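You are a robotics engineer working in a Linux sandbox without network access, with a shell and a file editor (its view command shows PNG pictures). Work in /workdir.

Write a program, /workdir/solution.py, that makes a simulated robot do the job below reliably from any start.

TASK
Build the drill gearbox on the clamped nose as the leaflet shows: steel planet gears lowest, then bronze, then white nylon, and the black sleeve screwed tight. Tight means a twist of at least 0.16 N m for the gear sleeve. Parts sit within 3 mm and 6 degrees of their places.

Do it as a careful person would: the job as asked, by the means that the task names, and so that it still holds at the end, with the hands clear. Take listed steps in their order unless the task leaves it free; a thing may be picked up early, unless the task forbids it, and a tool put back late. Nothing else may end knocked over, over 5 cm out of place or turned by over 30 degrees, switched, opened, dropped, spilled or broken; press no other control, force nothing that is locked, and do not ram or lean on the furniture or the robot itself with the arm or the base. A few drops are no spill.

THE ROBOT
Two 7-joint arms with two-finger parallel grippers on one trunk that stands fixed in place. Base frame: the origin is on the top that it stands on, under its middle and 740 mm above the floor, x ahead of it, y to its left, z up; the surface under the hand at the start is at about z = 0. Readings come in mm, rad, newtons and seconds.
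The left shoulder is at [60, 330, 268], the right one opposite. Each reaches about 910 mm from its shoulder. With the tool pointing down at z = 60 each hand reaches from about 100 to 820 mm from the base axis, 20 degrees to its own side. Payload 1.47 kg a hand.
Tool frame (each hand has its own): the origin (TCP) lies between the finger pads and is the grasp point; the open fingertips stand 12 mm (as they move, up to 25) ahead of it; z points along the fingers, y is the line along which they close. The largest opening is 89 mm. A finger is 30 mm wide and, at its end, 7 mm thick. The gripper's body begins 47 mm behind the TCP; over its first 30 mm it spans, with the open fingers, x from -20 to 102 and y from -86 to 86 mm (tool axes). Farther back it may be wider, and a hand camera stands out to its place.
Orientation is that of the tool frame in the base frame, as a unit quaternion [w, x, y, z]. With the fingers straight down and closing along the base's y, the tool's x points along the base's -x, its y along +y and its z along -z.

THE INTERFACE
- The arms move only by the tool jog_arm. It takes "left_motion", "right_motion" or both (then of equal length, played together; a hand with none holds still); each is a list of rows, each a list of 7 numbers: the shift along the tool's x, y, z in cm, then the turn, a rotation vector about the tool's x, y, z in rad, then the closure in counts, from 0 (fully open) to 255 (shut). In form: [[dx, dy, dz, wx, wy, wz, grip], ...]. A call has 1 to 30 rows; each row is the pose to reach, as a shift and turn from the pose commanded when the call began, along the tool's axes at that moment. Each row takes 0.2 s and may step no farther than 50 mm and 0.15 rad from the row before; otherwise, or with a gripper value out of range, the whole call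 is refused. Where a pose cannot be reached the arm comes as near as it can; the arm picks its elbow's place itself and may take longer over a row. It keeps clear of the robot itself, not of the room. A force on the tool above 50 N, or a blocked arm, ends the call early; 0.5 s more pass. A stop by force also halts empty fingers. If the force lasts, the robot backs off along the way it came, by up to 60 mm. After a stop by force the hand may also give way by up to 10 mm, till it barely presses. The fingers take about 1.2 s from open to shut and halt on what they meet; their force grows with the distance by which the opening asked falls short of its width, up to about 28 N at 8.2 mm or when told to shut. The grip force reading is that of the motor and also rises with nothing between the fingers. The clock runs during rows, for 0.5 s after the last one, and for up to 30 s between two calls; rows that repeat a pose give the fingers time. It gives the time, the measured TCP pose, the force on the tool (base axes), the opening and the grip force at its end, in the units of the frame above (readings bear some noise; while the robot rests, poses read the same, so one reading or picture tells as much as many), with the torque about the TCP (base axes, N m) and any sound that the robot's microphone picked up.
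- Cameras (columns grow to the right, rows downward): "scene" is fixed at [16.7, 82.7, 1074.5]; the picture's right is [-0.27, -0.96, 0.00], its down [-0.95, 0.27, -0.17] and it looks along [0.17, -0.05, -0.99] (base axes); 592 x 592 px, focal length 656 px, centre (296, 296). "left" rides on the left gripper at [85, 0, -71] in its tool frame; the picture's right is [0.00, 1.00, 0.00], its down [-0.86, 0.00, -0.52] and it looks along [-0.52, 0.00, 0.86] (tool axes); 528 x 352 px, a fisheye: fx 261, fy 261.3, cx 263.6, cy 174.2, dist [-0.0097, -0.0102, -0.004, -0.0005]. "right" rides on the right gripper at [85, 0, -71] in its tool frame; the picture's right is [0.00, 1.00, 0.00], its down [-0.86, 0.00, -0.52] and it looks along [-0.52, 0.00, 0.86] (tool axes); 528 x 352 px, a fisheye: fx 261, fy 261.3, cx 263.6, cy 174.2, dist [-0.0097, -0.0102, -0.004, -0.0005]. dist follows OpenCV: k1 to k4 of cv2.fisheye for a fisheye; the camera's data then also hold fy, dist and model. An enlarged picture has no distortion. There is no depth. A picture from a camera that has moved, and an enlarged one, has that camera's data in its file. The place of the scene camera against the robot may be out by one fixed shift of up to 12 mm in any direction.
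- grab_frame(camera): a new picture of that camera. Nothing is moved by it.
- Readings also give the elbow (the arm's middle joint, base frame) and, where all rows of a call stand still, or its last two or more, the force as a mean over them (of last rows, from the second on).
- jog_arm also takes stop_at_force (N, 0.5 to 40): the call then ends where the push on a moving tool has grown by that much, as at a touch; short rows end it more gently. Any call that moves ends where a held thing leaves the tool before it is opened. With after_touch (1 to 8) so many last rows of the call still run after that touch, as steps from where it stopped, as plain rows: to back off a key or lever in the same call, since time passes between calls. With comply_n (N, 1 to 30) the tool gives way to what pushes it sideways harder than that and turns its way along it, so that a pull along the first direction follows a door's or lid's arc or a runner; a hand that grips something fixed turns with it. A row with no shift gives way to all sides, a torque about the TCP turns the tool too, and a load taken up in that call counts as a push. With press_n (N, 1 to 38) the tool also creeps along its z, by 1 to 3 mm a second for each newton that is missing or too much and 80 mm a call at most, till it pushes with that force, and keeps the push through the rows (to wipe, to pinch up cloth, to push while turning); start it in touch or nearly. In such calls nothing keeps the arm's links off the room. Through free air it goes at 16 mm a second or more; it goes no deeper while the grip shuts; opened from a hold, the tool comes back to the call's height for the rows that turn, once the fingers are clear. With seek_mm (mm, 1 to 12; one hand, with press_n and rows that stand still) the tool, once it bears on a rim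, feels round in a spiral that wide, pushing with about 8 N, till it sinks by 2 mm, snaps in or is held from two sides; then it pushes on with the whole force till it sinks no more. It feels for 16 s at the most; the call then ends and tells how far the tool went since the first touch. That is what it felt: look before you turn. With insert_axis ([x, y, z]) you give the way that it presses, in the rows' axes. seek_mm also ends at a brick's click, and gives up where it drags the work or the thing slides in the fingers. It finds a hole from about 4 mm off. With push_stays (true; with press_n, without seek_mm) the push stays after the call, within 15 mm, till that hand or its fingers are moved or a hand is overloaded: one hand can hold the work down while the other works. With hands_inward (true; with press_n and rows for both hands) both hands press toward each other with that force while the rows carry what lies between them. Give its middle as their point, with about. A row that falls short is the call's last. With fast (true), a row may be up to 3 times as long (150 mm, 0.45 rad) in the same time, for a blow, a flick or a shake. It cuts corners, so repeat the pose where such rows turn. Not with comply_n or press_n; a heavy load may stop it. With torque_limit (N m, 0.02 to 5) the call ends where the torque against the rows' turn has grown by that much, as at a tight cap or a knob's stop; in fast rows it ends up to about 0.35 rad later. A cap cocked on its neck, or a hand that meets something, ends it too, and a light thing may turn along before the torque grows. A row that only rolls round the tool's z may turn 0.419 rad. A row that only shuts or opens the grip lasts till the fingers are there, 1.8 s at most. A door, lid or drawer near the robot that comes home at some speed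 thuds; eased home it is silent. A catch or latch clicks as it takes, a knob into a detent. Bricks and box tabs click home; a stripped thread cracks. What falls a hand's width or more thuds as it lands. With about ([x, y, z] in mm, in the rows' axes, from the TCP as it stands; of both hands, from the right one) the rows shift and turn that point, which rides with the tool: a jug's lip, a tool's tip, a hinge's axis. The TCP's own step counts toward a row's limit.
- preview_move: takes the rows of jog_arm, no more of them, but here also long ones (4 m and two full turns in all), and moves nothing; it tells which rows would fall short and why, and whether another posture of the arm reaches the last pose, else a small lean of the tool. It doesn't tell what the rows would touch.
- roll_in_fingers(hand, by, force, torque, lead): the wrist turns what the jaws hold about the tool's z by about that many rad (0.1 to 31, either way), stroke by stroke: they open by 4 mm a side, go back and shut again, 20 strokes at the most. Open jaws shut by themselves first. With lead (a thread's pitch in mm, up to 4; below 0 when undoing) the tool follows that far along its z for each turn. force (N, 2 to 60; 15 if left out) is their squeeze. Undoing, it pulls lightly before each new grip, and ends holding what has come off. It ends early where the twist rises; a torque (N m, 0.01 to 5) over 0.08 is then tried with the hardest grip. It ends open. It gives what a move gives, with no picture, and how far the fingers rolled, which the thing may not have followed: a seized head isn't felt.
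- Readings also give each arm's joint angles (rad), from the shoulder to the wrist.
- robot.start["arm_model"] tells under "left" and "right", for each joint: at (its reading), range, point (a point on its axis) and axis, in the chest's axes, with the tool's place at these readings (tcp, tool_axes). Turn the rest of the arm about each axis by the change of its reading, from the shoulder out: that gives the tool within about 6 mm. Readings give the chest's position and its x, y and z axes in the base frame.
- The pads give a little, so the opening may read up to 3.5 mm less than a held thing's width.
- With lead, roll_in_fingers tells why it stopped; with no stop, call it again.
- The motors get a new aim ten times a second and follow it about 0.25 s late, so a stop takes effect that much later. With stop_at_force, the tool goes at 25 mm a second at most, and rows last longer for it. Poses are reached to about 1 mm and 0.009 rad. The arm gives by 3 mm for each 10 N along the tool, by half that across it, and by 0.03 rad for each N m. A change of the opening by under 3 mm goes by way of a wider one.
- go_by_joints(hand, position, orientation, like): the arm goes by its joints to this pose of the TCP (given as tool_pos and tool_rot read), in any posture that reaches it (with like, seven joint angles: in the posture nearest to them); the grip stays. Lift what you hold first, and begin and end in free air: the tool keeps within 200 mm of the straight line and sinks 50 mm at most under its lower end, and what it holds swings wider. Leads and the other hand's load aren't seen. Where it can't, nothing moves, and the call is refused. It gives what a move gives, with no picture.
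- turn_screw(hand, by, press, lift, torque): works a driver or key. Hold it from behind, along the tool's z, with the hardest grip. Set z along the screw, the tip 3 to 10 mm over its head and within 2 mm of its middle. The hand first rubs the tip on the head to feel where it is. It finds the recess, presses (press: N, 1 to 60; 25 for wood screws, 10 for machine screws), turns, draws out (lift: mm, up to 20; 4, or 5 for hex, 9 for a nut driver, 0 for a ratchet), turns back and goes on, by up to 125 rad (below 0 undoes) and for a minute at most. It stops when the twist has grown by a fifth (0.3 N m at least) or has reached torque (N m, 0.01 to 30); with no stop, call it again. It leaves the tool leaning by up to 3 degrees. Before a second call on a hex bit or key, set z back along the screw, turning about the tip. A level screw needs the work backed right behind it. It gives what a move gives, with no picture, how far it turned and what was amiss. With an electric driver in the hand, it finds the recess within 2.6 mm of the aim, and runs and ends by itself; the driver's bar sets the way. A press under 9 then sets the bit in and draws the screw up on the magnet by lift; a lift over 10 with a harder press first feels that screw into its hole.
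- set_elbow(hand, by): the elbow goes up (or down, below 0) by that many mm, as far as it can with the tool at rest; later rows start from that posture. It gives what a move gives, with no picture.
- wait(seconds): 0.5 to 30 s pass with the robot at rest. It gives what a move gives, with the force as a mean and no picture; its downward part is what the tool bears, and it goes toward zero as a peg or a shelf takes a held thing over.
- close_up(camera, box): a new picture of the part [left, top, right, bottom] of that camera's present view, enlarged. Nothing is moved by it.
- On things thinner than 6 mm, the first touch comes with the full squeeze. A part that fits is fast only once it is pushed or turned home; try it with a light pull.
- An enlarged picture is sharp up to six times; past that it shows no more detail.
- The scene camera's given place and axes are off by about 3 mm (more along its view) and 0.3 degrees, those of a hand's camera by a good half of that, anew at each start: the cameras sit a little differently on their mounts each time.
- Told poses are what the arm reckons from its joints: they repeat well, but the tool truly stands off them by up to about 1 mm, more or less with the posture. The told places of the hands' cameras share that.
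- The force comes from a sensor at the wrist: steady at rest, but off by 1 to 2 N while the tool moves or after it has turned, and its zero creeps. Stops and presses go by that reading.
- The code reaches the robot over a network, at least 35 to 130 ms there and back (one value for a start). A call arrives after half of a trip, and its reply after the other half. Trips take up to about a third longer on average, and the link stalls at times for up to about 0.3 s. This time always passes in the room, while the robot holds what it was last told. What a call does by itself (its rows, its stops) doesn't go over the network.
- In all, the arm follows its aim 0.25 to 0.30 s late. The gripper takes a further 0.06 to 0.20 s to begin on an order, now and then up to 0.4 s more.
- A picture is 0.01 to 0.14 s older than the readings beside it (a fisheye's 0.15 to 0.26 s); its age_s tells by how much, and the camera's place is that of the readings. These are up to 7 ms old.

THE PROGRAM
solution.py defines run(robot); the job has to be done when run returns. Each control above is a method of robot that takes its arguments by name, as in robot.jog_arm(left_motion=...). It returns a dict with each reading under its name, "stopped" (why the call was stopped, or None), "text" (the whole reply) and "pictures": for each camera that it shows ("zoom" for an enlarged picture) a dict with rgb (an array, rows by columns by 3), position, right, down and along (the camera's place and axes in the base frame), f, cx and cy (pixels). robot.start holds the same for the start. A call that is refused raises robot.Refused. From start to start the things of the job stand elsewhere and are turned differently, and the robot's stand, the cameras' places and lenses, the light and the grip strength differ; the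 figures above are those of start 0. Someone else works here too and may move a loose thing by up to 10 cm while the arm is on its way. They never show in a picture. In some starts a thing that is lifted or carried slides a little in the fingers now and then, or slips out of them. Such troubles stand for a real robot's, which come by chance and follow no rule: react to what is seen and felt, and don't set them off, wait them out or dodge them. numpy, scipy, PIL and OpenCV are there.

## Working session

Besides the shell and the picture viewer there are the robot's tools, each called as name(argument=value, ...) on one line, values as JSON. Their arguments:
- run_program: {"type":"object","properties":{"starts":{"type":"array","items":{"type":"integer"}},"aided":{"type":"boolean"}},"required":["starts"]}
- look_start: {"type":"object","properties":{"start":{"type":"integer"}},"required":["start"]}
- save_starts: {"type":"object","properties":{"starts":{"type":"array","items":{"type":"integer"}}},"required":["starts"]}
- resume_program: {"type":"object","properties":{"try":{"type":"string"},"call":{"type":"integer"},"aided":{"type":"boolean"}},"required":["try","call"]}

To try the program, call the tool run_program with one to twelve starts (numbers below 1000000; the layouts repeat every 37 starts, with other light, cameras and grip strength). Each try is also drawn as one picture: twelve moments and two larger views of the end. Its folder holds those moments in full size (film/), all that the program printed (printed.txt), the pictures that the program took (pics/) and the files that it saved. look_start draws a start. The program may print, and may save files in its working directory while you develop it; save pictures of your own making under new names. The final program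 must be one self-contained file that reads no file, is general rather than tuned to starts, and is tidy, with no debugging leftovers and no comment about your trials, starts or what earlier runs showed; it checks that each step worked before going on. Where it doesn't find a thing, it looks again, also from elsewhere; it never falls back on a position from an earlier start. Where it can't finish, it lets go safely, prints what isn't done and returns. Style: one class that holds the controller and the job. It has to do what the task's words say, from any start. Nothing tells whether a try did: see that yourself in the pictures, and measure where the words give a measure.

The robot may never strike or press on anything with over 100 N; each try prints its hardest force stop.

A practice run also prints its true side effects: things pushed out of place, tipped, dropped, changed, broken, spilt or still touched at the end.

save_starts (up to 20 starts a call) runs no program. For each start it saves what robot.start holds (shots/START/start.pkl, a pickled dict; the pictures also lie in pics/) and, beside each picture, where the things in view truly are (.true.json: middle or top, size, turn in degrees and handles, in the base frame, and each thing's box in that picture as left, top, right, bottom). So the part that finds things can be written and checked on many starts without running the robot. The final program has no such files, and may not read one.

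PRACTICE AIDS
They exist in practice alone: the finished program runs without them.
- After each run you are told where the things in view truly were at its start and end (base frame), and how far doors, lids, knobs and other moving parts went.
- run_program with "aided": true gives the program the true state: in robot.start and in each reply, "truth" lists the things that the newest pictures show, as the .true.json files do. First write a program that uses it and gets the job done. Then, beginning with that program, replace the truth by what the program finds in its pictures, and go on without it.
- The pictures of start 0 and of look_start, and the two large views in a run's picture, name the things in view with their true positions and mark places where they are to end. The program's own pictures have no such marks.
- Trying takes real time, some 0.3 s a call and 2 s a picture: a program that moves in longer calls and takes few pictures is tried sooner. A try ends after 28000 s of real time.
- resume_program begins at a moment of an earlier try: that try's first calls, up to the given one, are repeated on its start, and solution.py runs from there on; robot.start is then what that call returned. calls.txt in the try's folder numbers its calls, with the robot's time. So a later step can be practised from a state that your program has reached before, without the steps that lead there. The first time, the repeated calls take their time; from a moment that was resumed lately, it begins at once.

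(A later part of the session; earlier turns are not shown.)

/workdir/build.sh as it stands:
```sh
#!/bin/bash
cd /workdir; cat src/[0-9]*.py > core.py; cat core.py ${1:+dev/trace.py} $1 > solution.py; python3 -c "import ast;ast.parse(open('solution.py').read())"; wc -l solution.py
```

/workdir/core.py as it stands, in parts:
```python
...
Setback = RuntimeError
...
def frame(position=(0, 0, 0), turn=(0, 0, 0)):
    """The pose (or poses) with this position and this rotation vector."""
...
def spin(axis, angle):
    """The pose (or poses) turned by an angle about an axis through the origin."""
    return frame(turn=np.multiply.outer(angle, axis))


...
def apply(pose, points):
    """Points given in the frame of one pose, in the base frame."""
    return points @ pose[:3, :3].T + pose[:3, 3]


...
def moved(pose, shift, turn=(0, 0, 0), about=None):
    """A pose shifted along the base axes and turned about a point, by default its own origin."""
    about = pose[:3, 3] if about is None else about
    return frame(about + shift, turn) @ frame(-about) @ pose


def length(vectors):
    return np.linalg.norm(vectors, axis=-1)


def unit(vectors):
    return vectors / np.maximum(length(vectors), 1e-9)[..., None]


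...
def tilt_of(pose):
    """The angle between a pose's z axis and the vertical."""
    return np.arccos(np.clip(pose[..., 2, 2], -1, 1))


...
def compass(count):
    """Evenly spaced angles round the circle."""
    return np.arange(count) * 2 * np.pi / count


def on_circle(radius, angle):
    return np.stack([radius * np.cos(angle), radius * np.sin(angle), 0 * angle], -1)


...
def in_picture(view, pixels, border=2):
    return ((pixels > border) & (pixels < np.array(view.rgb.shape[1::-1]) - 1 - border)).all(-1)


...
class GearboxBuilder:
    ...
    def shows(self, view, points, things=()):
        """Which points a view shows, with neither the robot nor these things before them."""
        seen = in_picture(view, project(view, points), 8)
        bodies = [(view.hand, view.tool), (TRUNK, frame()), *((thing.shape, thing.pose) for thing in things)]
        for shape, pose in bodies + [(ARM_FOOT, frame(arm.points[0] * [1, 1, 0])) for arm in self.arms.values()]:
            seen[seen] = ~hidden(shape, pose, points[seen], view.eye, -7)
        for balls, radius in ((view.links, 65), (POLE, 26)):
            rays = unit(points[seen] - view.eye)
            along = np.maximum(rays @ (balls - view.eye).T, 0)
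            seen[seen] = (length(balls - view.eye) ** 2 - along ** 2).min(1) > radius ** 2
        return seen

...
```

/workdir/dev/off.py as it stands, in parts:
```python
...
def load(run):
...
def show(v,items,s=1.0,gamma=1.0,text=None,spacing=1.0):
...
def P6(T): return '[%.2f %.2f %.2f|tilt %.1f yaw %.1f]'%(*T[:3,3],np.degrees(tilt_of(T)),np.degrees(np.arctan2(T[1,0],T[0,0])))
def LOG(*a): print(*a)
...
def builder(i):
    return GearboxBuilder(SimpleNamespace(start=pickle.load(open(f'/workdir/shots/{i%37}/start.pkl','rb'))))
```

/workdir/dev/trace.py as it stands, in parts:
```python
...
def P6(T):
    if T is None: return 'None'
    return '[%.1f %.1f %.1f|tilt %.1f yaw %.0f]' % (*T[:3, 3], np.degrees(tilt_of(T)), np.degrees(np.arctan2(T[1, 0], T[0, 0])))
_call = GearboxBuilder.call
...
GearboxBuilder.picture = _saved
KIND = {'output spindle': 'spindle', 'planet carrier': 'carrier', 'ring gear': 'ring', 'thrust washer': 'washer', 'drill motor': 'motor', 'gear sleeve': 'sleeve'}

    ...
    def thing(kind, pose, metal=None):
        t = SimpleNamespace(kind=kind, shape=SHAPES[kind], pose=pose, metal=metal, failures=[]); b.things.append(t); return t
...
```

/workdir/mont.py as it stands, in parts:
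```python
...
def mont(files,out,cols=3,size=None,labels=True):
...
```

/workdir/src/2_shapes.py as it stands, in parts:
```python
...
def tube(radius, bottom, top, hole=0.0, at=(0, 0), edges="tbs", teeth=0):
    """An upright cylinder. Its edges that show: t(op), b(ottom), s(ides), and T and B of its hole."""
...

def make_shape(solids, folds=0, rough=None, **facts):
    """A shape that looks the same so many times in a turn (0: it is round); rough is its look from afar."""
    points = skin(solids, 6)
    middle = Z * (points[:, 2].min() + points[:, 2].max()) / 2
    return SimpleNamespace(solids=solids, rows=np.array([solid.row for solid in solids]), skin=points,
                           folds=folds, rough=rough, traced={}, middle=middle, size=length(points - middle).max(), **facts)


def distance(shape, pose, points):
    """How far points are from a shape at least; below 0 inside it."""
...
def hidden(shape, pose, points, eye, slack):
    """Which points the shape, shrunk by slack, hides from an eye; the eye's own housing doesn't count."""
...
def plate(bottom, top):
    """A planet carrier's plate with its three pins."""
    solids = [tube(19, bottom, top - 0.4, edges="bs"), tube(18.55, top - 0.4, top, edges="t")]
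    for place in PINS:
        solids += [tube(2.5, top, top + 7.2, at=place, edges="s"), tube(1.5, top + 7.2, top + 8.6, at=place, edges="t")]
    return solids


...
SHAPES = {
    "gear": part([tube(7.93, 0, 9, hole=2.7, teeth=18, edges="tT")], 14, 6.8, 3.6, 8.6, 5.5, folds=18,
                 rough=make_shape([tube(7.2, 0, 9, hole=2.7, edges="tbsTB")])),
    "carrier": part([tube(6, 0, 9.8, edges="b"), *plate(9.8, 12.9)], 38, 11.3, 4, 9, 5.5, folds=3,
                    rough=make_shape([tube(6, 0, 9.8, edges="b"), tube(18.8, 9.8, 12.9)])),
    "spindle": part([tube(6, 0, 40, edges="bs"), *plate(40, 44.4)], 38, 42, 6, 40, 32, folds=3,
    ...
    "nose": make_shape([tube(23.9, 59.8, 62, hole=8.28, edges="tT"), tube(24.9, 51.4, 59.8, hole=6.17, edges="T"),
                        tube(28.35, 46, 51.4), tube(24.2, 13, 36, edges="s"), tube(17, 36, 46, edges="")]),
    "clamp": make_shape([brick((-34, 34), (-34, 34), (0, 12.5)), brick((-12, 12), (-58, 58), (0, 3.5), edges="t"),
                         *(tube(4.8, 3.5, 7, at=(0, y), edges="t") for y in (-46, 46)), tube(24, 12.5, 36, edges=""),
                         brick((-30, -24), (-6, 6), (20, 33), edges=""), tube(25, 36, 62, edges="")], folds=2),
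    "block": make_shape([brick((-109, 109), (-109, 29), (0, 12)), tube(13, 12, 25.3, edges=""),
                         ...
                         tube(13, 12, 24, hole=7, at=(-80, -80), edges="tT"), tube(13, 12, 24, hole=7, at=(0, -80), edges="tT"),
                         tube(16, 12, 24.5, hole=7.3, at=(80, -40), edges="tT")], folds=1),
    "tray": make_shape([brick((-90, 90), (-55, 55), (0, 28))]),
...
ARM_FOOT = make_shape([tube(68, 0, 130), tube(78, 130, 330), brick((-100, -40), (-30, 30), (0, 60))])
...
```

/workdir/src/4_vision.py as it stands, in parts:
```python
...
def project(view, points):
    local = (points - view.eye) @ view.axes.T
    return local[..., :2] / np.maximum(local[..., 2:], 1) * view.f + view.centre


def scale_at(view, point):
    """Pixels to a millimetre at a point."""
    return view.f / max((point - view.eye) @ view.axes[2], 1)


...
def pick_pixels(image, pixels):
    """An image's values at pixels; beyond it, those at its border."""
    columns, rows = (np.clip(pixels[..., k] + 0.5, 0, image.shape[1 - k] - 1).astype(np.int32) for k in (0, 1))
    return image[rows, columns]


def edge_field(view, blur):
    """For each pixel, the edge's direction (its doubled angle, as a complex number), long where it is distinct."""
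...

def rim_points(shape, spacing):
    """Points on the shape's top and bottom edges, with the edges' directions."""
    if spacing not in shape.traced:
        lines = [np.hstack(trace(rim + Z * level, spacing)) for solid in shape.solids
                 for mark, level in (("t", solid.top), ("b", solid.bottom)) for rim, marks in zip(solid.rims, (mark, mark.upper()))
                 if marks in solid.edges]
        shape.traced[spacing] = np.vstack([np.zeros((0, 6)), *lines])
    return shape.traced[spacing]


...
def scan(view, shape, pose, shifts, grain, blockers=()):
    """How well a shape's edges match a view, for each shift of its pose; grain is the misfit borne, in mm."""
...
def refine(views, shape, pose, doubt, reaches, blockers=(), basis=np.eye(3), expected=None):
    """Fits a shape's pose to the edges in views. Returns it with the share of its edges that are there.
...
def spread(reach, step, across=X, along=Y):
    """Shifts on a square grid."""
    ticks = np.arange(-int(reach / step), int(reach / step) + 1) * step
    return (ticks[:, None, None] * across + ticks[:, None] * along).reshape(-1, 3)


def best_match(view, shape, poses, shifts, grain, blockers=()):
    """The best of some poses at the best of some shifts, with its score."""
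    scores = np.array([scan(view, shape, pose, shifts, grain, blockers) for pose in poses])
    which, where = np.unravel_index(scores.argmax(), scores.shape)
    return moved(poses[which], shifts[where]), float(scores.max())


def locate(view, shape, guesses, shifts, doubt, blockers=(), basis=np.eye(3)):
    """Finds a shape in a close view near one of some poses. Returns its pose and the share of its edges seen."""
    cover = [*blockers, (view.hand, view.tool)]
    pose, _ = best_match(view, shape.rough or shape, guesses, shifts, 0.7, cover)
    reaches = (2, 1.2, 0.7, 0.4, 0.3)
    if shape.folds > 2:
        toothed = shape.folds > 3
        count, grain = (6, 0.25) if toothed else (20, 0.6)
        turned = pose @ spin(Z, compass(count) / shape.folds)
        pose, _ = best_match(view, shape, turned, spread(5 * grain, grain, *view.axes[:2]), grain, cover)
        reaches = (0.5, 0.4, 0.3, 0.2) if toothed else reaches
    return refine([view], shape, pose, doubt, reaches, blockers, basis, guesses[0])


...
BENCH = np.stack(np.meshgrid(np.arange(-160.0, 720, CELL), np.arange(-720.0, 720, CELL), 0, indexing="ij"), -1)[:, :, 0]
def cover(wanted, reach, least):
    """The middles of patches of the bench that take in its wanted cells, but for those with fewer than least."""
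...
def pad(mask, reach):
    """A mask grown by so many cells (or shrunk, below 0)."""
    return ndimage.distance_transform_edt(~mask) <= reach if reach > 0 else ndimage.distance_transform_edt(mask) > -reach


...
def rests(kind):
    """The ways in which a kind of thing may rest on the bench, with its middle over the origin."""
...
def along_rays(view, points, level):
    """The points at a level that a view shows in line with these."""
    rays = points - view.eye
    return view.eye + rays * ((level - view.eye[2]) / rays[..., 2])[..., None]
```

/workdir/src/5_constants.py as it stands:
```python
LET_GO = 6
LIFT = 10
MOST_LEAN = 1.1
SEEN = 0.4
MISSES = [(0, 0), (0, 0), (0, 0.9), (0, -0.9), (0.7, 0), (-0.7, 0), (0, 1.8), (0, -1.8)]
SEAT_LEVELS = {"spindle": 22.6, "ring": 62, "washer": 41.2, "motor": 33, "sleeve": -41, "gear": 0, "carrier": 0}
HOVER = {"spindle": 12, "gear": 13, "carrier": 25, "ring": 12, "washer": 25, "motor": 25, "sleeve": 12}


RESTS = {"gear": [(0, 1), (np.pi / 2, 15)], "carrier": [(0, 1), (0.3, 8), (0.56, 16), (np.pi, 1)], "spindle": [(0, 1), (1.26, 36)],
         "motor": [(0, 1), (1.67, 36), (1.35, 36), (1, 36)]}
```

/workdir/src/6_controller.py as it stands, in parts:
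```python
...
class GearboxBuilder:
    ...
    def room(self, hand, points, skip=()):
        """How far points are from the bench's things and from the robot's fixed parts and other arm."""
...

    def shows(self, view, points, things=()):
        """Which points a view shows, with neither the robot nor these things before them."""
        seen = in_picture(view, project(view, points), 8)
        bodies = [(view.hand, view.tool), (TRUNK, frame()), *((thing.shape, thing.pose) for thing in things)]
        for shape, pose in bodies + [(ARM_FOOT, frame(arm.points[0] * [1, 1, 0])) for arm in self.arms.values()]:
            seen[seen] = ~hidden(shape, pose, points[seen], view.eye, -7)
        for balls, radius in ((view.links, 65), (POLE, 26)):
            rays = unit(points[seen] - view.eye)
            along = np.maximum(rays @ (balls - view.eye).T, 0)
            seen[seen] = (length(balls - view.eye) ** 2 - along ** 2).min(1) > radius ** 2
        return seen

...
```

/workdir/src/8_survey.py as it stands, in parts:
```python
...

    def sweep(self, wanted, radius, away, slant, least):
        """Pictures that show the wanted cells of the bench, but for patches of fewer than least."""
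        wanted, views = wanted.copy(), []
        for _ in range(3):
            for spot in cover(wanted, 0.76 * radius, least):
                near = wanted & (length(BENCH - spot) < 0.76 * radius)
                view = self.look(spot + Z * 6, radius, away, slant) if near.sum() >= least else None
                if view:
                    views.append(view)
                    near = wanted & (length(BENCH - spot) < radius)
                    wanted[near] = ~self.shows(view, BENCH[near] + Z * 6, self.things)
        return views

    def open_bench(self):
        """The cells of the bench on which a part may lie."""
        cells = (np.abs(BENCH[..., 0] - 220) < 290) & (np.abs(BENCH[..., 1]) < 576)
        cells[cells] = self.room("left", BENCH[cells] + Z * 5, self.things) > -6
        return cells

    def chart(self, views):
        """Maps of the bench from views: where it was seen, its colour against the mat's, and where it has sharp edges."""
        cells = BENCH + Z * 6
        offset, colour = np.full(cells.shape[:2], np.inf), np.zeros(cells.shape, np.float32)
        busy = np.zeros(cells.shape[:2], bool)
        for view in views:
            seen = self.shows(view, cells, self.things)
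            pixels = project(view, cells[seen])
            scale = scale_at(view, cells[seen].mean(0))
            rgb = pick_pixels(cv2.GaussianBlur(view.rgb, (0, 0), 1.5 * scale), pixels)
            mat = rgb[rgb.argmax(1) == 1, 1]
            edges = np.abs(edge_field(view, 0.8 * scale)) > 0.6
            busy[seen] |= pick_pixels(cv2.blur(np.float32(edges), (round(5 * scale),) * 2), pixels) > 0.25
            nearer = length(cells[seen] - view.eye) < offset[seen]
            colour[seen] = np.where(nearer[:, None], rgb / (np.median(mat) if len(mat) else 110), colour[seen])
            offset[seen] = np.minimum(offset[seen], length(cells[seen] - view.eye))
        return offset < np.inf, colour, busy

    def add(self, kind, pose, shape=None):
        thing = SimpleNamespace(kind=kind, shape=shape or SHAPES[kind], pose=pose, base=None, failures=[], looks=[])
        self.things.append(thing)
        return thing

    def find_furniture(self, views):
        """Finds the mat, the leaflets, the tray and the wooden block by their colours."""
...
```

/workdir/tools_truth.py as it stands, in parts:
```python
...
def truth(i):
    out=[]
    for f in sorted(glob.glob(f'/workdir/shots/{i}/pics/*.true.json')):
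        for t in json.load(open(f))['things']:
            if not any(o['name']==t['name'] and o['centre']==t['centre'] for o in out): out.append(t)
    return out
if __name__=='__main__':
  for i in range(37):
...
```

```bash
cd /workdir && python3 - <<'E'
s=open('src/8_survey.py').read()
a=s.index('    def sweep(')
b=s.index('    def open_bench')
s=s[:a]+'''    def sweep(self, wanted, closely, bearing=None):
        """Pictures of the wanted cells of the bench: wide ones from above, or close and slanting ones."""
        radius, slant, least = (95, 0.5, 6) if closely else (190, 0, 40)
        wanted, views = wanted.copy(), []
        for spot in cover(wanted, 0.76 * radius, least):
            if (wanted & (length(BENCH - spot) < 0.76 * radius)).sum() >= least:
                view = self.look(spot + Z * 6, radius, 400 + 60 * slant, slant, bearing=bearing)
                if view:
                    views.append(view)
                    near = wanted & (length(BENCH - spot) < 0.8 * radius)
                    wanted[near] = ~self.shows(view, BENCH[near] + Z * 6, self.things)
        return views

'''+s[b:]
s=s.replace('''            edges = np.abs(edge_field(view, 0.8 * scale)) > 0.6
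            busy[seen] |= pick_pixels(cv2.blur(np.float32(edges), (round(5 * scale),) * 2), pixels) > 0.25
''','''            busy[seen] |= busy_at(view, cells[seen])
''')
s=s.replace('''            seen = self.shows(view, cells, self.things)
''','''            seen = self.shows(view, cells, [thing for thing in self.things if thing.kind != "block"])
''')
s=s.replace('failures=[], looks=[])','failures=[], shades=[])')
s+='''    def patches(self, view):
        """The patches of a view that show something unknown, each as points in line with its pixels."""
        middle = along_rays(view, view.eye + np.append((np.array(view.rgb.shape[:2]) / 2 - view.centre) / view.f, 1) @ view.axes, 20)
        grid = middle + spread(1.7 * len(view.rgb) / 2 / scale_at(view, middle), 2)
        grid = grid.reshape(round(len(grid) ** 0.5), -1, 3)
        busy = busy_at(view, grid)
        busy[busy] = self.shows(view, grid[busy], self.things)
        busy = pad(pad(ndimage.binary_opening(busy, np.ones((3, 3))), 8), -8)
        labels, count = ndimage.label(busy)
        return [grid[labels == k + 1] for k in range(count)]

    def rest(self, view, shape, pose, skip=()):
        """A pose moved along the line of sight till the shape rests on the bench or on something low."""
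        points, middle = apply(pose, shape.skin), apply(pose, shape.middle)
        bottom = points[:, 2].min()
        levels = np.arange(27, -0.1, -0.5)
        shifts = along_rays(view, middle, middle[2] - bottom + levels) - middle
        feet = points[points[:, 2] < bottom + 1.5].mean(0) * [1, 1, 0] + Z * bottom + shifts
        borne = levels == 0
        for other, place in self.blockers(middle, skip):
            borne |= distance(other, place, feet) < 0.25
        return moved(pose, shifts[borne.argmax()])

    def sightings(self, view, kinds):
        """Things of these kinds that a view may show: for each the share of its edges seen, kind, pose and view."""
        found = []
        for patch, kind in product(self.patches(view), kinds):
            shape, blockers = SHAPES[kind], self.blockers(patch.mean(0))
            if len(patch) < shape.size ** 2 / 8:
                continue
            for poses in rests(kind):
                look = outer_look(shape, poses[0])
                places = along_rays(view, patch, apply(poses[0], shape.middle)[2]) * [1, 1, 0]
                middle = places.mean(0)
                scores = np.array([scan(view, look, frame(middle) @ pose, places - middle, 1) for pose in poses])
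                for _ in range(4 if kind == "gear" else 2):
                    which, where = np.unravel_index(scores.argmax(), scores.shape)
                    if scores[which, where] < 0.42:
                        break
                    scores[:, length(places - places[where]) < shape.size] = 0
                    guess = self.rest(view, shape, frame(places[where]) @ poses[which])
                    pose, support = locate(view, shape, [guess], spread(1.5, 0.7), [3, 3, 3, 0.06, 0.06, 0.3], blockers)
                    found.append((support, kind, pose, view))
        return found

    def missing(self):
        return [kind for kind, count in COUNTS.items() if sum(thing.kind == kind for thing in self.things) < count]

    def recognise(self, views):
        """Adds the missing parts that views show, the surest first."""
        for least in (0.75, 0.62):
            found = [sighting for view in views for sighting in self.sightings(view, self.missing())]
            for support, kind, pose, view in sorted(found, key=lambda sighting: -sighting[0] - SHAPES[sighting[1]].size / 150):
                shape = SHAPES[kind]
                pose = self.rest(view, shape, pose)
                points = apply(pose, shape.skin)
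                if (support > least and kind in self.missing() and (self.room("left", points) < -2).mean() < 0.08
                        and all(length(apply(pose, shape.middle) - apply(place, other.middle)) > 11 for other, place in self.blockers(pose[:3, 3]))
                        and self.shows(view, points, self.things, 0).mean() > 0.45):
                    self.add(kind, pose).support = support, least, view.n
        for view, gear in product(views, self.things):
            if gear.kind == "gear":
                self.note_shade(view, gear)

    def note_shade(self, view, gear):
        pass

    def find_nose(self, views):
        """Finds the nose, and the clamp round it."""
        support, _, pose, view = max((sighting for view in views for sighting in self.sightings(view, ["nose"])),
                                     key=lambda sighting: sighting[0], default=(0, None, None, None))
        if support < 0.6:
            raise Setback("the nose isn't to be seen")
        self.nose = self.add("nose", frame(self.rest(view, SHAPES["nose"], pose)[:3, 3] * [1, 1, 0]))
        turned = self.nose.pose @ spin(Z, compass(72) / 2)
        self.clamp = self.add("clamp", best_match(view, SHAPES["clamp"], turned, spread(2, 1), 1)[0])
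        self.clamp.pose[:3, 3] = self.nose.pose[:3, 3]

    def find_block(self, views, middle):
        """Fits the wooden block near the pose of its middle."""
        guesses = middle @ spin(Z, [0, np.pi]) @ frame(Y * 40)
        fits = [refine(views, SHAPES["block"], guess, [4, 4, 0.1, 0.001, 0.001, 0.05], (7, 4, 2.5, 2.5)) for guess in guesses]
        LOG('block', [(P6(p), round(s, 2)) for p, s in fits])
        self.add("block", max(fits, key=lambda fit: fit[1])[0])

'''
open('src/8_survey.py','w').write(s)
def sub(f,a,b,n=1):
    s=open(f).read(); assert a in s,(f,a); open(f,'w').write(s.replace(a,b,n))
sub('src/6_controller.py','points, things=()):','points, things=(), margin=7):')
sub('src/6_controller.py','points[seen], view.eye, -7)','points[seen], view.eye, -margin)')
sub('src/4_vision.py','''def rim_points(''','''def busy_at(view, points):
    """Whether a view has sharp edges about each of some points."""
    scale = scale_at(view, points.reshape(-1, 3).mean(0))
    edges = np.float32(np.abs(edge_field(view, 0.8 * scale)) > 0.6)
    return pick_pixels(cv2.blur(edges, (round(4.5 * scale),) * 2), project(view, points)) > 0.25


def rim_points(''')
sub('src/4_vision.py','''def locate(''','''def outer_look(shape, pose):
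    """The simpler shape by which a part is first looked for."""
    return GEAR_ON_EDGE if shape.folds > 3 and abs(pose[2, 2]) < 0.4 else shape.rough or shape


def locate(''')
sub('src/4_vision.py','''    pose, _ = best_match(view, shape.rough or shape, guesses, shifts, 0.7, cover)
    reaches = (2, 1.2, 0.7, 0.4, 0.3)
    if shape.folds > 2:''','''    look = outer_look(shape, guesses[0])
    pose, _ = best_match(view, look, guesses, shifts, 0.7, cover)
    reaches = (2, 1.2, 0.7, 0.4, 0.3)
    if look is GEAR_ON_EDGE:
        pose, support = refine([view], shape.rough, pose, doubt, reaches[:3], blockers, basis, guesses[0])
        return pose, min(support, 1.3 * scan(view, look, pose, np.zeros((1, 3)), 0.4, cover)[0])
    if shape.folds > 2:''')
sub('src/2_shapes.py','TRUNK =','''GEAR_ON_EDGE = make_shape([tube(7.3, 0, 9, hole=2.7, edges="tbs"), *(tube(0.2, 1, 8, at=at, edges="s") for at in on_circle(7.4, compass(12)))])
TRUNK =''')
E
cat >> src/5_constants.py <<'E'
COUNTS = {"motor": 1, "sleeve": 1, "ring": 1, "washer": 1, "spindle": 1, "carrier": 2, "gear": 9}
E
cat > dev/det.py <<'E'
from off import *
from tools_truth import truth
KIND = {'output spindle': 'spindle', 'planet carrier': 'carrier', 'ring gear': 'ring', 'thrust washer': 'washer', 'drill motor': 'motor', 'gear sleeve': 'sleeve'}
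def views_of(run):
    V=list(load(run).values())
    return [v for v in V if v.f<900],[v for v in V if 900<=v.f and v.eye[2]>300]
def report(b,T):
    T=list(T); out=[]
    for th in b.things:
        if th.kind not in COUNTS: continue
        m=apply(th.pose,th.shape.middle); tr=[t for t in T if KIND.get(t['name'],'gear')==th.kind and length(m-t['centre'])<12]
        if tr: T.remove(tr[0]); th.true=tr[0]['name'].split()[0]
        d=np.round(m-tr[0]['centre']).astype(int) if tr else None; dt=np.degrees(tilt_of(th.pose))-(tr[0]['tilt'] if tr else 0)
        if not tr or abs(d).max()>3 or abs(dt)>4 or th.support[0]<0.8 or tr[0]['tilt']>5: out.append('%s%s t%d(%+d) s%.2f v%d %s'%('' if tr else 'FALSE ',th.kind,np.degrees(tilt_of(th.pose)),dt,th.support[0],th.support[2],d if tr else m.round()))
    print('   ','; '.join(out)); 
    if T: print('    MISSED',[(t['name'],t['centre'],t['tilt']) for t in T])
def do(run):
    i=int(run.split('start')[1]); b=builder(i); coarse,close=views_of(run); t=time.time()
    mid=b.find_furniture(coarse); b.find_nose(coarse); b.find_block(close,mid); t1=time.time(); b.recognise(close)
    print(run,len(coarse),len(close),'%.1f %.1f'%(t1-t,time.time()-t1),P6(b.clamp.pose)); report(b,truth(i%37)); return b,coarse,close
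if __name__=='__main__':
    for run in sys.argv[1:]: do(run)
E
./build.sh; cd dev; python3 det.py 029_start17 029_start3 029_start13
```

```text
1286 solution.py
block [('[304.58 -145.73 -0.01|tilt 0.0 yaw 1.9]', 0.09), ('[307.33 -225.51 -0.01|tilt 0.0 yaw -178.3]', 0.06)]
029_start17 15 18 6.8 22.1 [227.25 -15.82 -0.00|tilt 0.0 yaw 2.5]
    motor t95(+0) s0.96 v61 [2 1 0]; spindle t71(+0) s0.90 v61 [2 2 1]; carrier t178(-1) s0.84 v53 [ 4 -2  0]; FALSE gear t0(+0) s0.90 v69 [276. 183.  14.]; FALSE carrier t33(+33) s0.81 v53 [ 169. -261.   24.]; FALSE gear t0(+0) s0.87 v69 [187.  54.  14.]
    MISSED [('planet carrier', [379.0, -264.0, 11.0], 32), ('nylon planet gear', [264.0, -83.0, 5.0], 0), ('nylon planet gear', [307.0, 96.0, 7.0], 90), ('thrust washer', [301.0, -145.0, 27.0], 0)]
block [('[265.58 -88.16 0.00|tilt 0.0 yaw -0.1]', 0.11), ('[266.49 -167.71 0.00|tilt 0.0 yaw -179.9]', 0.08)]
029_start3 15 15 6.6 21.6 [229.52 75.79 -0.00|tilt 0.0 yaw 0.0]
    FALSE spindle t0(+0) s0.94 v59 [401. 110.  27.]; FALSE gear t0(+0) s0.88 v65 [141. 243.  14.]
    MISSED [('output spindle', [406.0, 104.0, 36.0], 0), ('steel planet gear', [406.0, 107.0, 5.0], 0), ('thrust washer', [263.0, -88.0, 27.0], 0)]
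block [('[323.11 -213.88 0.01|tilt 0.0 yaw -5.6]', 0.13), ('[315.71 -293.62 0.01|tilt 0.0 yaw 174.5]', 0.1)]
029_start13 16 16 6.3 20.9 [230.41 -65.95 -0.00|tilt 0.0 yaw 7.5]
    motor t57(+0) s0.88 v53 [-2 -1  1]
    MISSED [('thrust washer', [325.0, -213.0, 27.0], 0)]
```

```bash
cd /workdir && cat > dev/sub.py <<'E'
def sub(f,a,b,n=1):
    f='/workdir/src/'+[x for x in __import__('os').listdir('/workdir/src') if x.startswith(str(f))][0] if isinstance(f,int) else f
    s=open(f).read(); assert a in s,(f,a); open(f,'w').write(s.replace(a,b,n))
def cut(f,a,b,new):
    f='/workdir/src/'+[x for x in __import__('os').listdir('/workdir/src') if x.startswith(str(f))][0] if isinstance(f,int) else f
    s=open(f).read(); i=s.index(a); j=s.index(b,i+1) if b else len(s); open(f,'w').write(s[:i]+new+s[j:])
E
PYTHONPATH=dev python3 - <<'E'
from sub import *
sub(2,'tube(17, 36, 46, edges="")])','tube(17, 0, 46, edges="")])')
sub(8,'''        busy[busy] = self.shows(view, grid[busy], self.things)
        busy = pad(pad(ndimage.binary_opening(busy, np.ones((3, 3))), 8), -8)
''','''        busy[busy] = self.shows(view, grid[busy], self.things, 2.5)
        busy = ndimage.binary_fill_holes(pad(pad(ndimage.binary_opening(busy, np.ones((2, 2))), 6), -6))
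        busy = ndimage.binary_opening(busy, np.ones((4, 4)))
''')
sub(6,'''        bodies = [(view.hand, view.tool), (TRUNK, frame()), *((thing.shape, thing.pose) for thing in things)]
        for shape, pose in bodies + [(ARM_FOOT, frame(arm.points[0] * [1, 1, 0])) for arm in self.arms.values()]:
            seen[seen] = ~hidden(shape, pose, points[seen], view.eye, -margin)
''','''        bodies = [(view.hand, view.tool, 3), (TRUNK, frame(), 7), *((thing.shape, thing.pose, margin) for thing in things)]
        for shape, pose, grown in bodies + [(ARM_FOOT, frame(arm.points[0] * [1, 1, 0]), 5) for arm in self.arms.values()]:
            seen[seen] = ~hidden(shape, pose, points[seen], view.eye, -grown)
''')
sub(8,'''    def rest(self, view, shape, pose, skip=()):''','''    def rest(self, view, shape, pose):''')
sub(8,'''        for other, place in self.blockers(middle, skip):
            borne |= distance(other, place, feet) < 0.25
''','''        for other, place in self.blockers(middle):
            if other.low and other is not shape:
                borne |= distance(other, place, feet) < 0.25
''')
sub(2,'def make_shape(solids, folds=0, rough=None, **facts):\n    """A shape that looks the same so many times in a turn (0: it is round); rough is its look from afar."""',
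 'def make_shape(solids, folds=0, rough=None, low=False, **facts):\n    """A shape that looks the same so many times in a turn (0: it is round); rough is its look from afar.\n    Parts may stand on one that is low."""')
sub(2,'folds=folds, rough=rough,','folds=folds, rough=rough, low=low,')
sub(2,'folds=18,','folds=18, low=True,')
sub(2,'folds=2)','folds=2, low=True)')
sub(2,'folds=1)','folds=1, low=True)')
sub(8,'''                        and all(length(apply(pose, shape.middle) - apply(place, other.middle)) > 11 for other, place in self.blockers(pose[:3, 3]))
''','''                        and all(length(apply(pose, shape.middle) - apply(place, other.middle)) > 11 for other, place in self.blockers(pose[:3, 3]))
''')
E
./build.sh; cd dev; python3 det.py 029_start17 029_start3 029_start13; cat > t8.py <<'E'
from det import *
b=builder(17); coarse,close=views_of('029_start17'); ims=[]
for v in close:
    if v.n in (69,73,88):
        for s,k,p,_ in b.sightings(v,['gear']):
            if length(apply(p,Z*4.5)-[307,96,7])<10:
                print(v.n,'%.2f'%s,P6(p),scan(v,GEAR_ON_EDGE,p,np.zeros((1,3)),.4),scan(v,GEAR_ON_EDGE,p,np.zeros((1,3)),.25))
                c=project(v,apply(p,Z*4.5)).astype(int)*4; ims.append(show(v,[(GEAR_ON_EDGE,p)],4)[max(c[1]-150,0):c[1]+150,max(c[0]-150,0):c[0]+150])
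mont(ims,'/tmp/m.png',5)
E
python3 t8.py
```

```text
1289 solution.py
block [('[304.58 -145.73 -0.01|tilt 0.0 yaw 1.9]', 0.09), ('[307.33 -225.51 -0.01|tilt 0.0 yaw -178.3]', 0.06)]
029_start17 15 18 8.2 31.8 [219.07 -20.01 0.00|tilt 0.0 yaw 0.0]
    motor t95(+0) s0.96 v61 [2 1 0]; spindle t71(+0) s0.90 v61 [2 2 1]; carrier t178(-1) s0.84 v53 [ 4 -2  0]; carrier t32(+0) s0.76 v55 [ 4 -1  1]; gear t88(-1) s0.82 v73 [2 2 1]
    MISSED [('thrust washer', [301.0, -145.0, 27.0], 0)]
block [('[265.58 -88.16 0.00|tilt 0.0 yaw -0.1]', 0.11), ('[266.49 -167.71 0.00|tilt 0.0 yaw -179.9]', 0.08)]
029_start3 15 15 6.0 28.1 [223.17 79.23 0.00|tilt 0.0 yaw 0.0]
    FALSE spindle t0(+0) s0.94 v59 [401. 110.  27.]; FALSE washer t7(+7) s0.76 v73 [268.  23.   3.]
    MISSED [('output spindle', [406.0, 104.0, 36.0], 0), ('steel planet gear', [406.0, 107.0, 5.0], 0), ('thrust washer', [263.0, -88.0, 27.0], 0)]
block [('[323.11 -213.88 0.01|tilt 0.0 yaw -5.6]', 0.13), ('[315.71 -293.62 0.01|tilt 0.0 yaw 174.5]', 0.1)]
029_start13 16 16 5.8 26.3 [224.33 -68.94 0.00|tilt 0.0 yaw 0.0]
    motor t57(+0) s0.88 v53 [-2 -1  1]
    MISSED [('thrust washer', [325.0, -213.0, 27.0], 0)]
69 0.82 [309.29 100.32 10.53|tilt 91.2 yaw 43.7] [0.71] [0.68]
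73 0.32 [313.85 97.54 -0.58|tilt 0.9 yaw -0.5] [0.17] [0.15]
73 0.82 [307.97 102.89 8.76|tilt 88.5 yaw -115.6] [0.72] [0.68]
88 0.37 [312.80 96.69 0.41|tilt 1.6 yaw 14.7] [0.22] [0.19]
88 0.73 [309.05 102.08 8.35|tilt 91.1 yaw 155.7] [0.69] [0.63]
```

View /tmp/m.png

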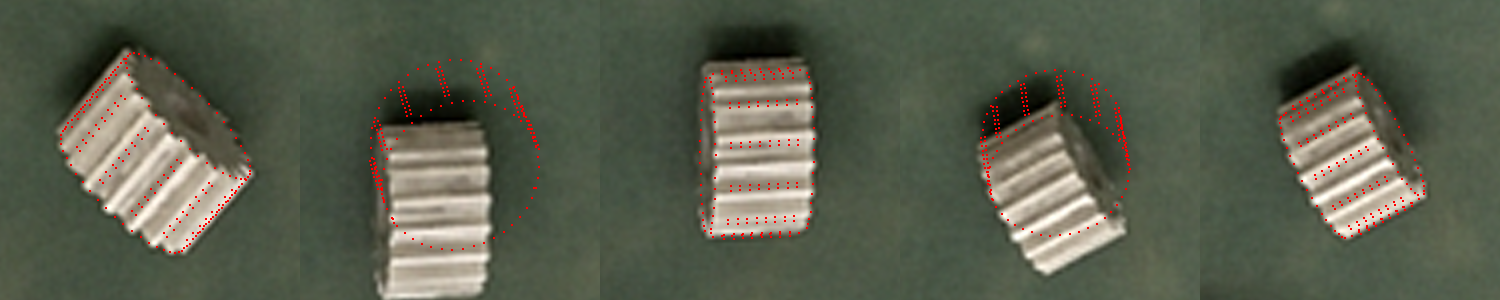

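```bash
cd /workdir/dev; cat > t8.py <<'E'
from det import *
b=builder(3); coarse,close=views_of('029_start3'); ims=[]
mid=b.find_furniture(coarse); b.find_nose(coarse); b.find_block(close,mid)
for v in close:
    if in_picture(v,project(v,np.array([263,-88,27.])),10):
        im=show(v,[(t.shape,t.pose) for t in b.things if t.kind=='block'])
        for p in b.patches(v):
            for q in project(v,p): cv2.circle(im,(int(q[0]),int(q[1])),1,(255,0,255),-1)
        ims.append(im)
        for s,k,p,_ in b.sightings(v,['washer']):
            r=b.rest(v,SHAPES[k],p); pts=apply(r,SHAPES[k].skin)
            print(v.n,'%.2f'%s,P6(p),P6(r),(b.room('left',pts)<-2).mean(),b.shows(v,pts,b.things,0).mean())
mont(ims,'/tmp/m.png',3)
E
python3 t8.py
```

```text
block [('[265.58 -88.16 0.00|tilt 0.0 yaw -0.1]', 0.11), ('[266.49 -167.71 0.00|tilt 0.0 yaw -179.9]', 0.08)]
44 0.37 [179.40 -173.50 14.55|tilt 2.9 yaw 4.6] [182.85 -168.49 25.10|tilt 2.9 yaw 4.6] 0.0 1.0
44 0.25 [262.29 -174.82 14.89|tilt 3.3 yaw 7.2] [262.11 -175.61 13.25|tilt 3.3 yaw 7.2] 0.0 0.9782608695652174
48 1.00 [265.55 -88.98 24.18|tilt 1.5 yaw -1.1] [264.68 -86.97 27.58|tilt 1.5 yaw -1.1] 0.0 1.0
52 0.73 [288.16 -21.46 0.02|tilt 7.3 yaw -5.4] [288.25 -19.93 2.78|tilt 7.3 yaw -5.4] 0.0 1.0
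52 0.47 [288.56 17.62 1.98|tilt 8.7 yaw -0.8] [288.60 18.24 3.34|tilt 8.7 yaw -0.8] 0.0 1.0
```

View /tmp/m.png

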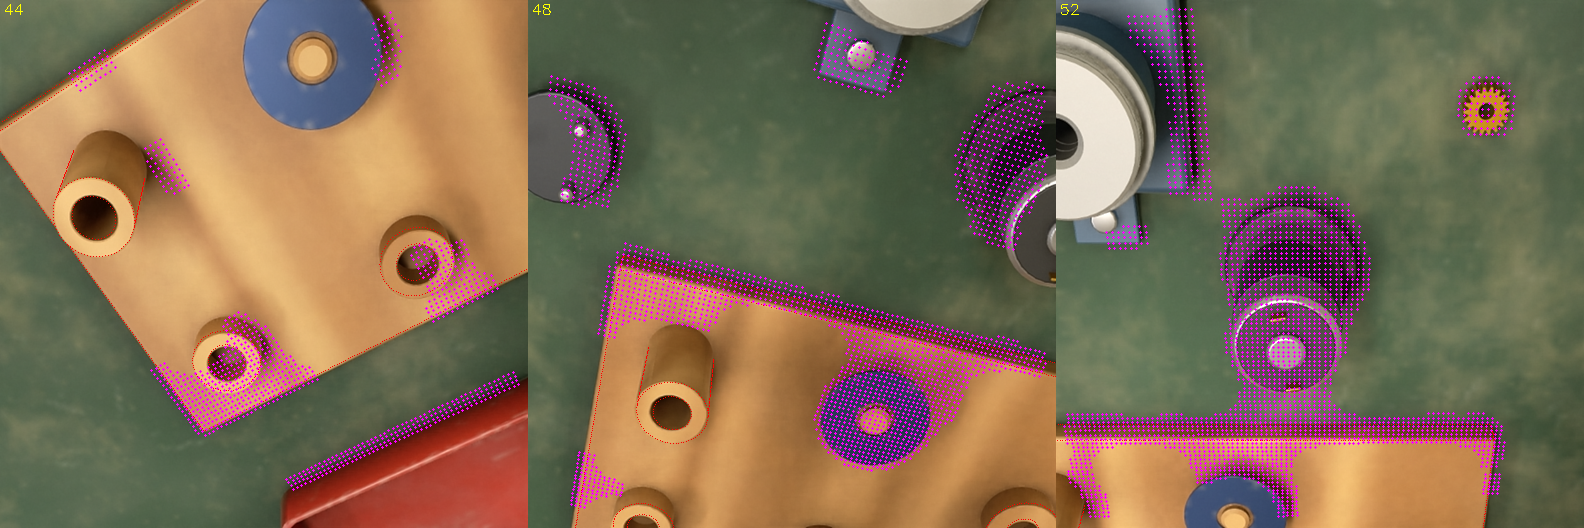

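```bash
cd /workdir; PYTHONPATH=dev python3 - <<'E'
from sub import *
sub(8,'def sightings(self, view, kinds):','def sightings(self, view, kinds, ways=1):')
sub(8,'for poses in rests(kind):','for poses in rests(kind)[:ways]:')
sub(8,'pad(pad(ndimage.binary_opening(busy, np.ones((2, 2))), 6), -6)','pad(pad(ndimage.binary_opening(busy, np.ones((2, 2))), 11), -10)')
cut(8,'    def recognise(','    def find_nose','''    def recognise(self, views, ways, least):
        """Adds the missing parts that views show with more than a least share of their edges, the surest first."""
        found = [sighting for view in views if self.missing() for sighting in self.sightings(view, self.missing(), ways)]
        for support, kind, pose, view in sorted(found, key=lambda sighting: -sighting[0] - SHAPES[sighting[1]].size / 150):
            shape = SHAPES[kind]
            pose = self.rest(view, shape, pose)
            points = apply(pose, shape.skin)
            twin = any(other is shape and length(apply(pose - place, shape.middle)) < 11 for other, place in self.blockers(pose[:3, 3]))
            if (support > least and kind in self.missing() and not twin and (self.room("left", points) < -2).mean() < 0.08
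                    and self.shows(view, points, self.things, 0).mean() > 0.45):
                self.add(kind, pose).support = support, least, view.n

    def note_shade(self, view, gear, pose):
        """Notes the colour of a gear's flank and face against the mat's, where a view shows them."""
        pixels = view.rgb[::4, ::4].reshape(-1, 3)
        mat = pixels[(pixels[:, 1] > 1.04 * pixels[:, [0, 2]].max(1))]
        shades = []
        for radius, levels in ((7.2, (2.5, 4, 5.5)), (4.6, (9,))):
            points = apply(pose, np.vstack([on_circle(radius, compass(90)) + Z * level for level in levels]))
            seen = ~hidden(gear.shape.rough, pose, points + 0.3 * unit(points - apply(pose, gear.shape.middle)), view.eye, 0)
            facing = (unit(points - apply(pose, gear.shape.middle)) * unit(view.eye - points)).sum(1)
            seen &= self.shows(view, points, [thing for thing in self.things if thing is not gear], 0.5) & (facing > np.percentile(facing, 75 * (radius > 5)))
            shades.append(np.median(pick_pixels(view.rgb, project(view, points[seen])), 0) / np.median(mat, 0) if seen.sum() > 20 else None)
        slant = length(np.cross(pose[:3, 2], unit(view.eye - pose[:3, 3])))
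        return shades, slant

''')
sub('dev/det.py','b.recognise(close)','b.recognise(close,1,0.85); t2=time.time(); b.recognise(close,9,0.75); b.recognise(close+coarse,9,0.62)')
sub('dev/det.py',"'%.1f %.1f'%(t1-t,time.time()-t1)","'%.1f %.1f %.1f'%(t1-t,t2-t1,time.time()-t2)")
sub(8,'''        LOG('block', [(P6(p), round(s, 2)) for p, s in fits])
''','')
E
./build.sh; cd dev; cat > t9.py <<'E'
from det import *
for run in sys.argv[1:]:
    b,coarse,close=do(run); rows=[]
    for g in b.things:
        if g.kind=='gear':
            for v in close:
                if not in_picture(v,project(v,g.pose[:3,3]),30): continue
                p,s=locate(v,g.shape,[g.pose],spread(5,1),[3,3,1,.02,.02,.3],b.blockers(g.pose[:3,3],[g]))
                if s>0.6:
                    (f,t),sl=b.note_shade(v,g,p); rows.append('%s %.2f %s %s'%(getattr(g,'true','?'),sl,f,t))
    print('\n'.join(sorted(rows)))
E
python3 t9.py 029_start17 029_start3 029_start13
```

```text
1295 solution.py
029_start17 15 18 7.5 5.5 52.8 [219.07 -20.01 0.00|tilt 0.0 yaw 0.0]
    motor t95(+0) s0.96 v61 [2 1 0]; spindle t71(+0) s0.90 v61 [2 2 1]; carrier t178(-1) s0.84 v53 [ 4 -2  0]; carrier t32(+0) s0.76 v55 [ 4 -1  1]; gear t88(-1) s0.82 v73 [2 2 1]
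bronze 0.29 [0.6  0.35 0.08] [2.83 2.36 1.61]
bronze 0.38 [0.5  0.33 0.01] [3.07 2.2  0.97]
bronze 0.42 [0.44 0.25 0.02] [3.05 1.96 0.76]
bronze 0.43 [0.44 0.21 0.  ] [3.19 2.5  1.55]
bronze 0.55 [0.35 0.21 0.  ] [2.84 1.92 0.77]
bronze 0.59 [0.34 0.19 0.  ] [2.93 2.06 0.92]
nylon 0.46 None [3.01 2.51 3.03]
nylon 0.47 [0.98 0.78 0.83] [3.13 2.51 3.02]
nylon 0.51 [0.9  0.74 0.76] [3.27 2.75 3.37]
nylon 0.52 [0.92 0.72 0.76] [2.83 2.38 2.94]
nylon 0.95 [2.38 1.92 2.2 ] [1.06 0.89 0.89]
nylon 0.98 [2.06 1.66 1.86] [0.99 0.85 0.85]
nylon 1.00 [2.2  1.75 1.95] [1.94 1.67 1.9 ]
steel 0.39 [0.36 0.35 0.3 ] [2.77 2.35 2.91]
steel 0.44 [0.23 0.22 0.16] [2.91 2.44 3.1 ]
steel 0.45 [0.22 0.23 0.18] [2.81 2.34 2.9 ]
steel 0.53 [0.21 0.26 0.21] [2.86 2.37 2.93]
029_start3 15 15 6.2 5.3 26.2 [223.17 79.23 0.00|tilt 0.0 yaw 0.0]
    FALSE spindle t0(+0) s0.94 v59 [401. 110.  27.]; FALSE gear t92(+92) s0.62 v13 [267. -88.  35.]
    MISSED [('output spindle', [406.0, 104.0, 36.0], 0), ('steel planet gear', [406.0, 107.0, 5.0], 0)]
bronze 0.29 [0.75 0.45 0.14] [3.   2.52 2.64]
bronze 0.33 [0.88 0.59 0.14] [2.16 1.36 0.42]
bronze 0.44 [0.41 0.27 0.  ] [2.68 1.95 0.99]
bronze 0.46 [0.37 0.24 0.  ] [2.41 1.65 0.69]
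bronze 0.53 [0.41 0.23 0.  ] [2.92 2.2  1.09]
bronze 0.60 [0.35 0.22 0.01] [2.45 1.77 0.9 ]
nylon 0.34 [0.98 0.81 0.77] [3.11 2.58 3.32]
nylon 0.41 [0.98 0.79 0.74] [3.04 2.51 3.08]
nylon 0.43 [0.8  0.64 0.56] [2.82 2.33 2.89]
nylon 0.43 [0.88 0.72 0.68] [2.75 2.27 2.8 ]
nylon 0.52 [0.74 0.59 0.52] [2.48 2.03 2.44]
nylon 0.56 [0.71 0.57 0.53] [2.88 2.41 2.96]
nylon 0.58 [0.63 0.52 0.49] [2.82 2.31 2.79]
steel 0.39 [0.45 0.4  0.39] [3.04 2.55 3.31]
steel 0.47 [0.22 0.23 0.18] [2.71 2.29 2.91]
steel 0.58 [0.31 0.31 0.26] [1.89 1.56 1.96]
029_start13 16 16 5.5 4.3 12.7 [224.33 -68.94 0.00|tilt 0.0 yaw 0.0]
    motor t57(+0) s0.88 v53 [-2 -1  1]
bronze 0.29 [0.66 0.4  0.07] [2.58 2.17 2.44]
bronze 0.32 [0.72 0.4  0.04] [2.6  2.3  2.89]
bronze 0.34 [0.61 0.38 0.05] [2.58 2.08 1.65]
bronze 0.43 [0.6  0.41 0.05] [2.38 1.54 0.55]
bronze 0.49 [0.68 0.42 0.05] [2.35 1.53 0.58]
bronze 0.57 [0.48 0.32 0.02] [2.51 1.95 1.28]
nylon 0.27 [0.97 0.81 0.82] [2.47 2.13 2.62]
nylon 0.28 [1.44 1.18 1.3 ] [2.86 2.31 2.91]
nylon 0.42 [1.23 0.99 1.13] [2.68 2.26 2.95]
nylon 0.57 [0.72 0.6  0.57] [2.4  2.11 2.63]
nylon 0.58 [1.04 0.83 0.85] [2.53 2.1  2.71]
steel 0.36 [0.63 0.59 0.6 ] [1.62 1.29 1.55]
steel 0.37 [0.36 0.38 0.31] [2.45 2.07 2.65]
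steel 0.43 [0.47 0.46 0.4 ] [2.44 2.07 2.64]
steel 0.43 [0.47 0.48 0.45] [2.36 2.   2.53]
steel 0.56 [0.47 0.46 0.44] [1.96 1.61 2.05]
steel 0.59 None [2.13 1.83 2.26]
```

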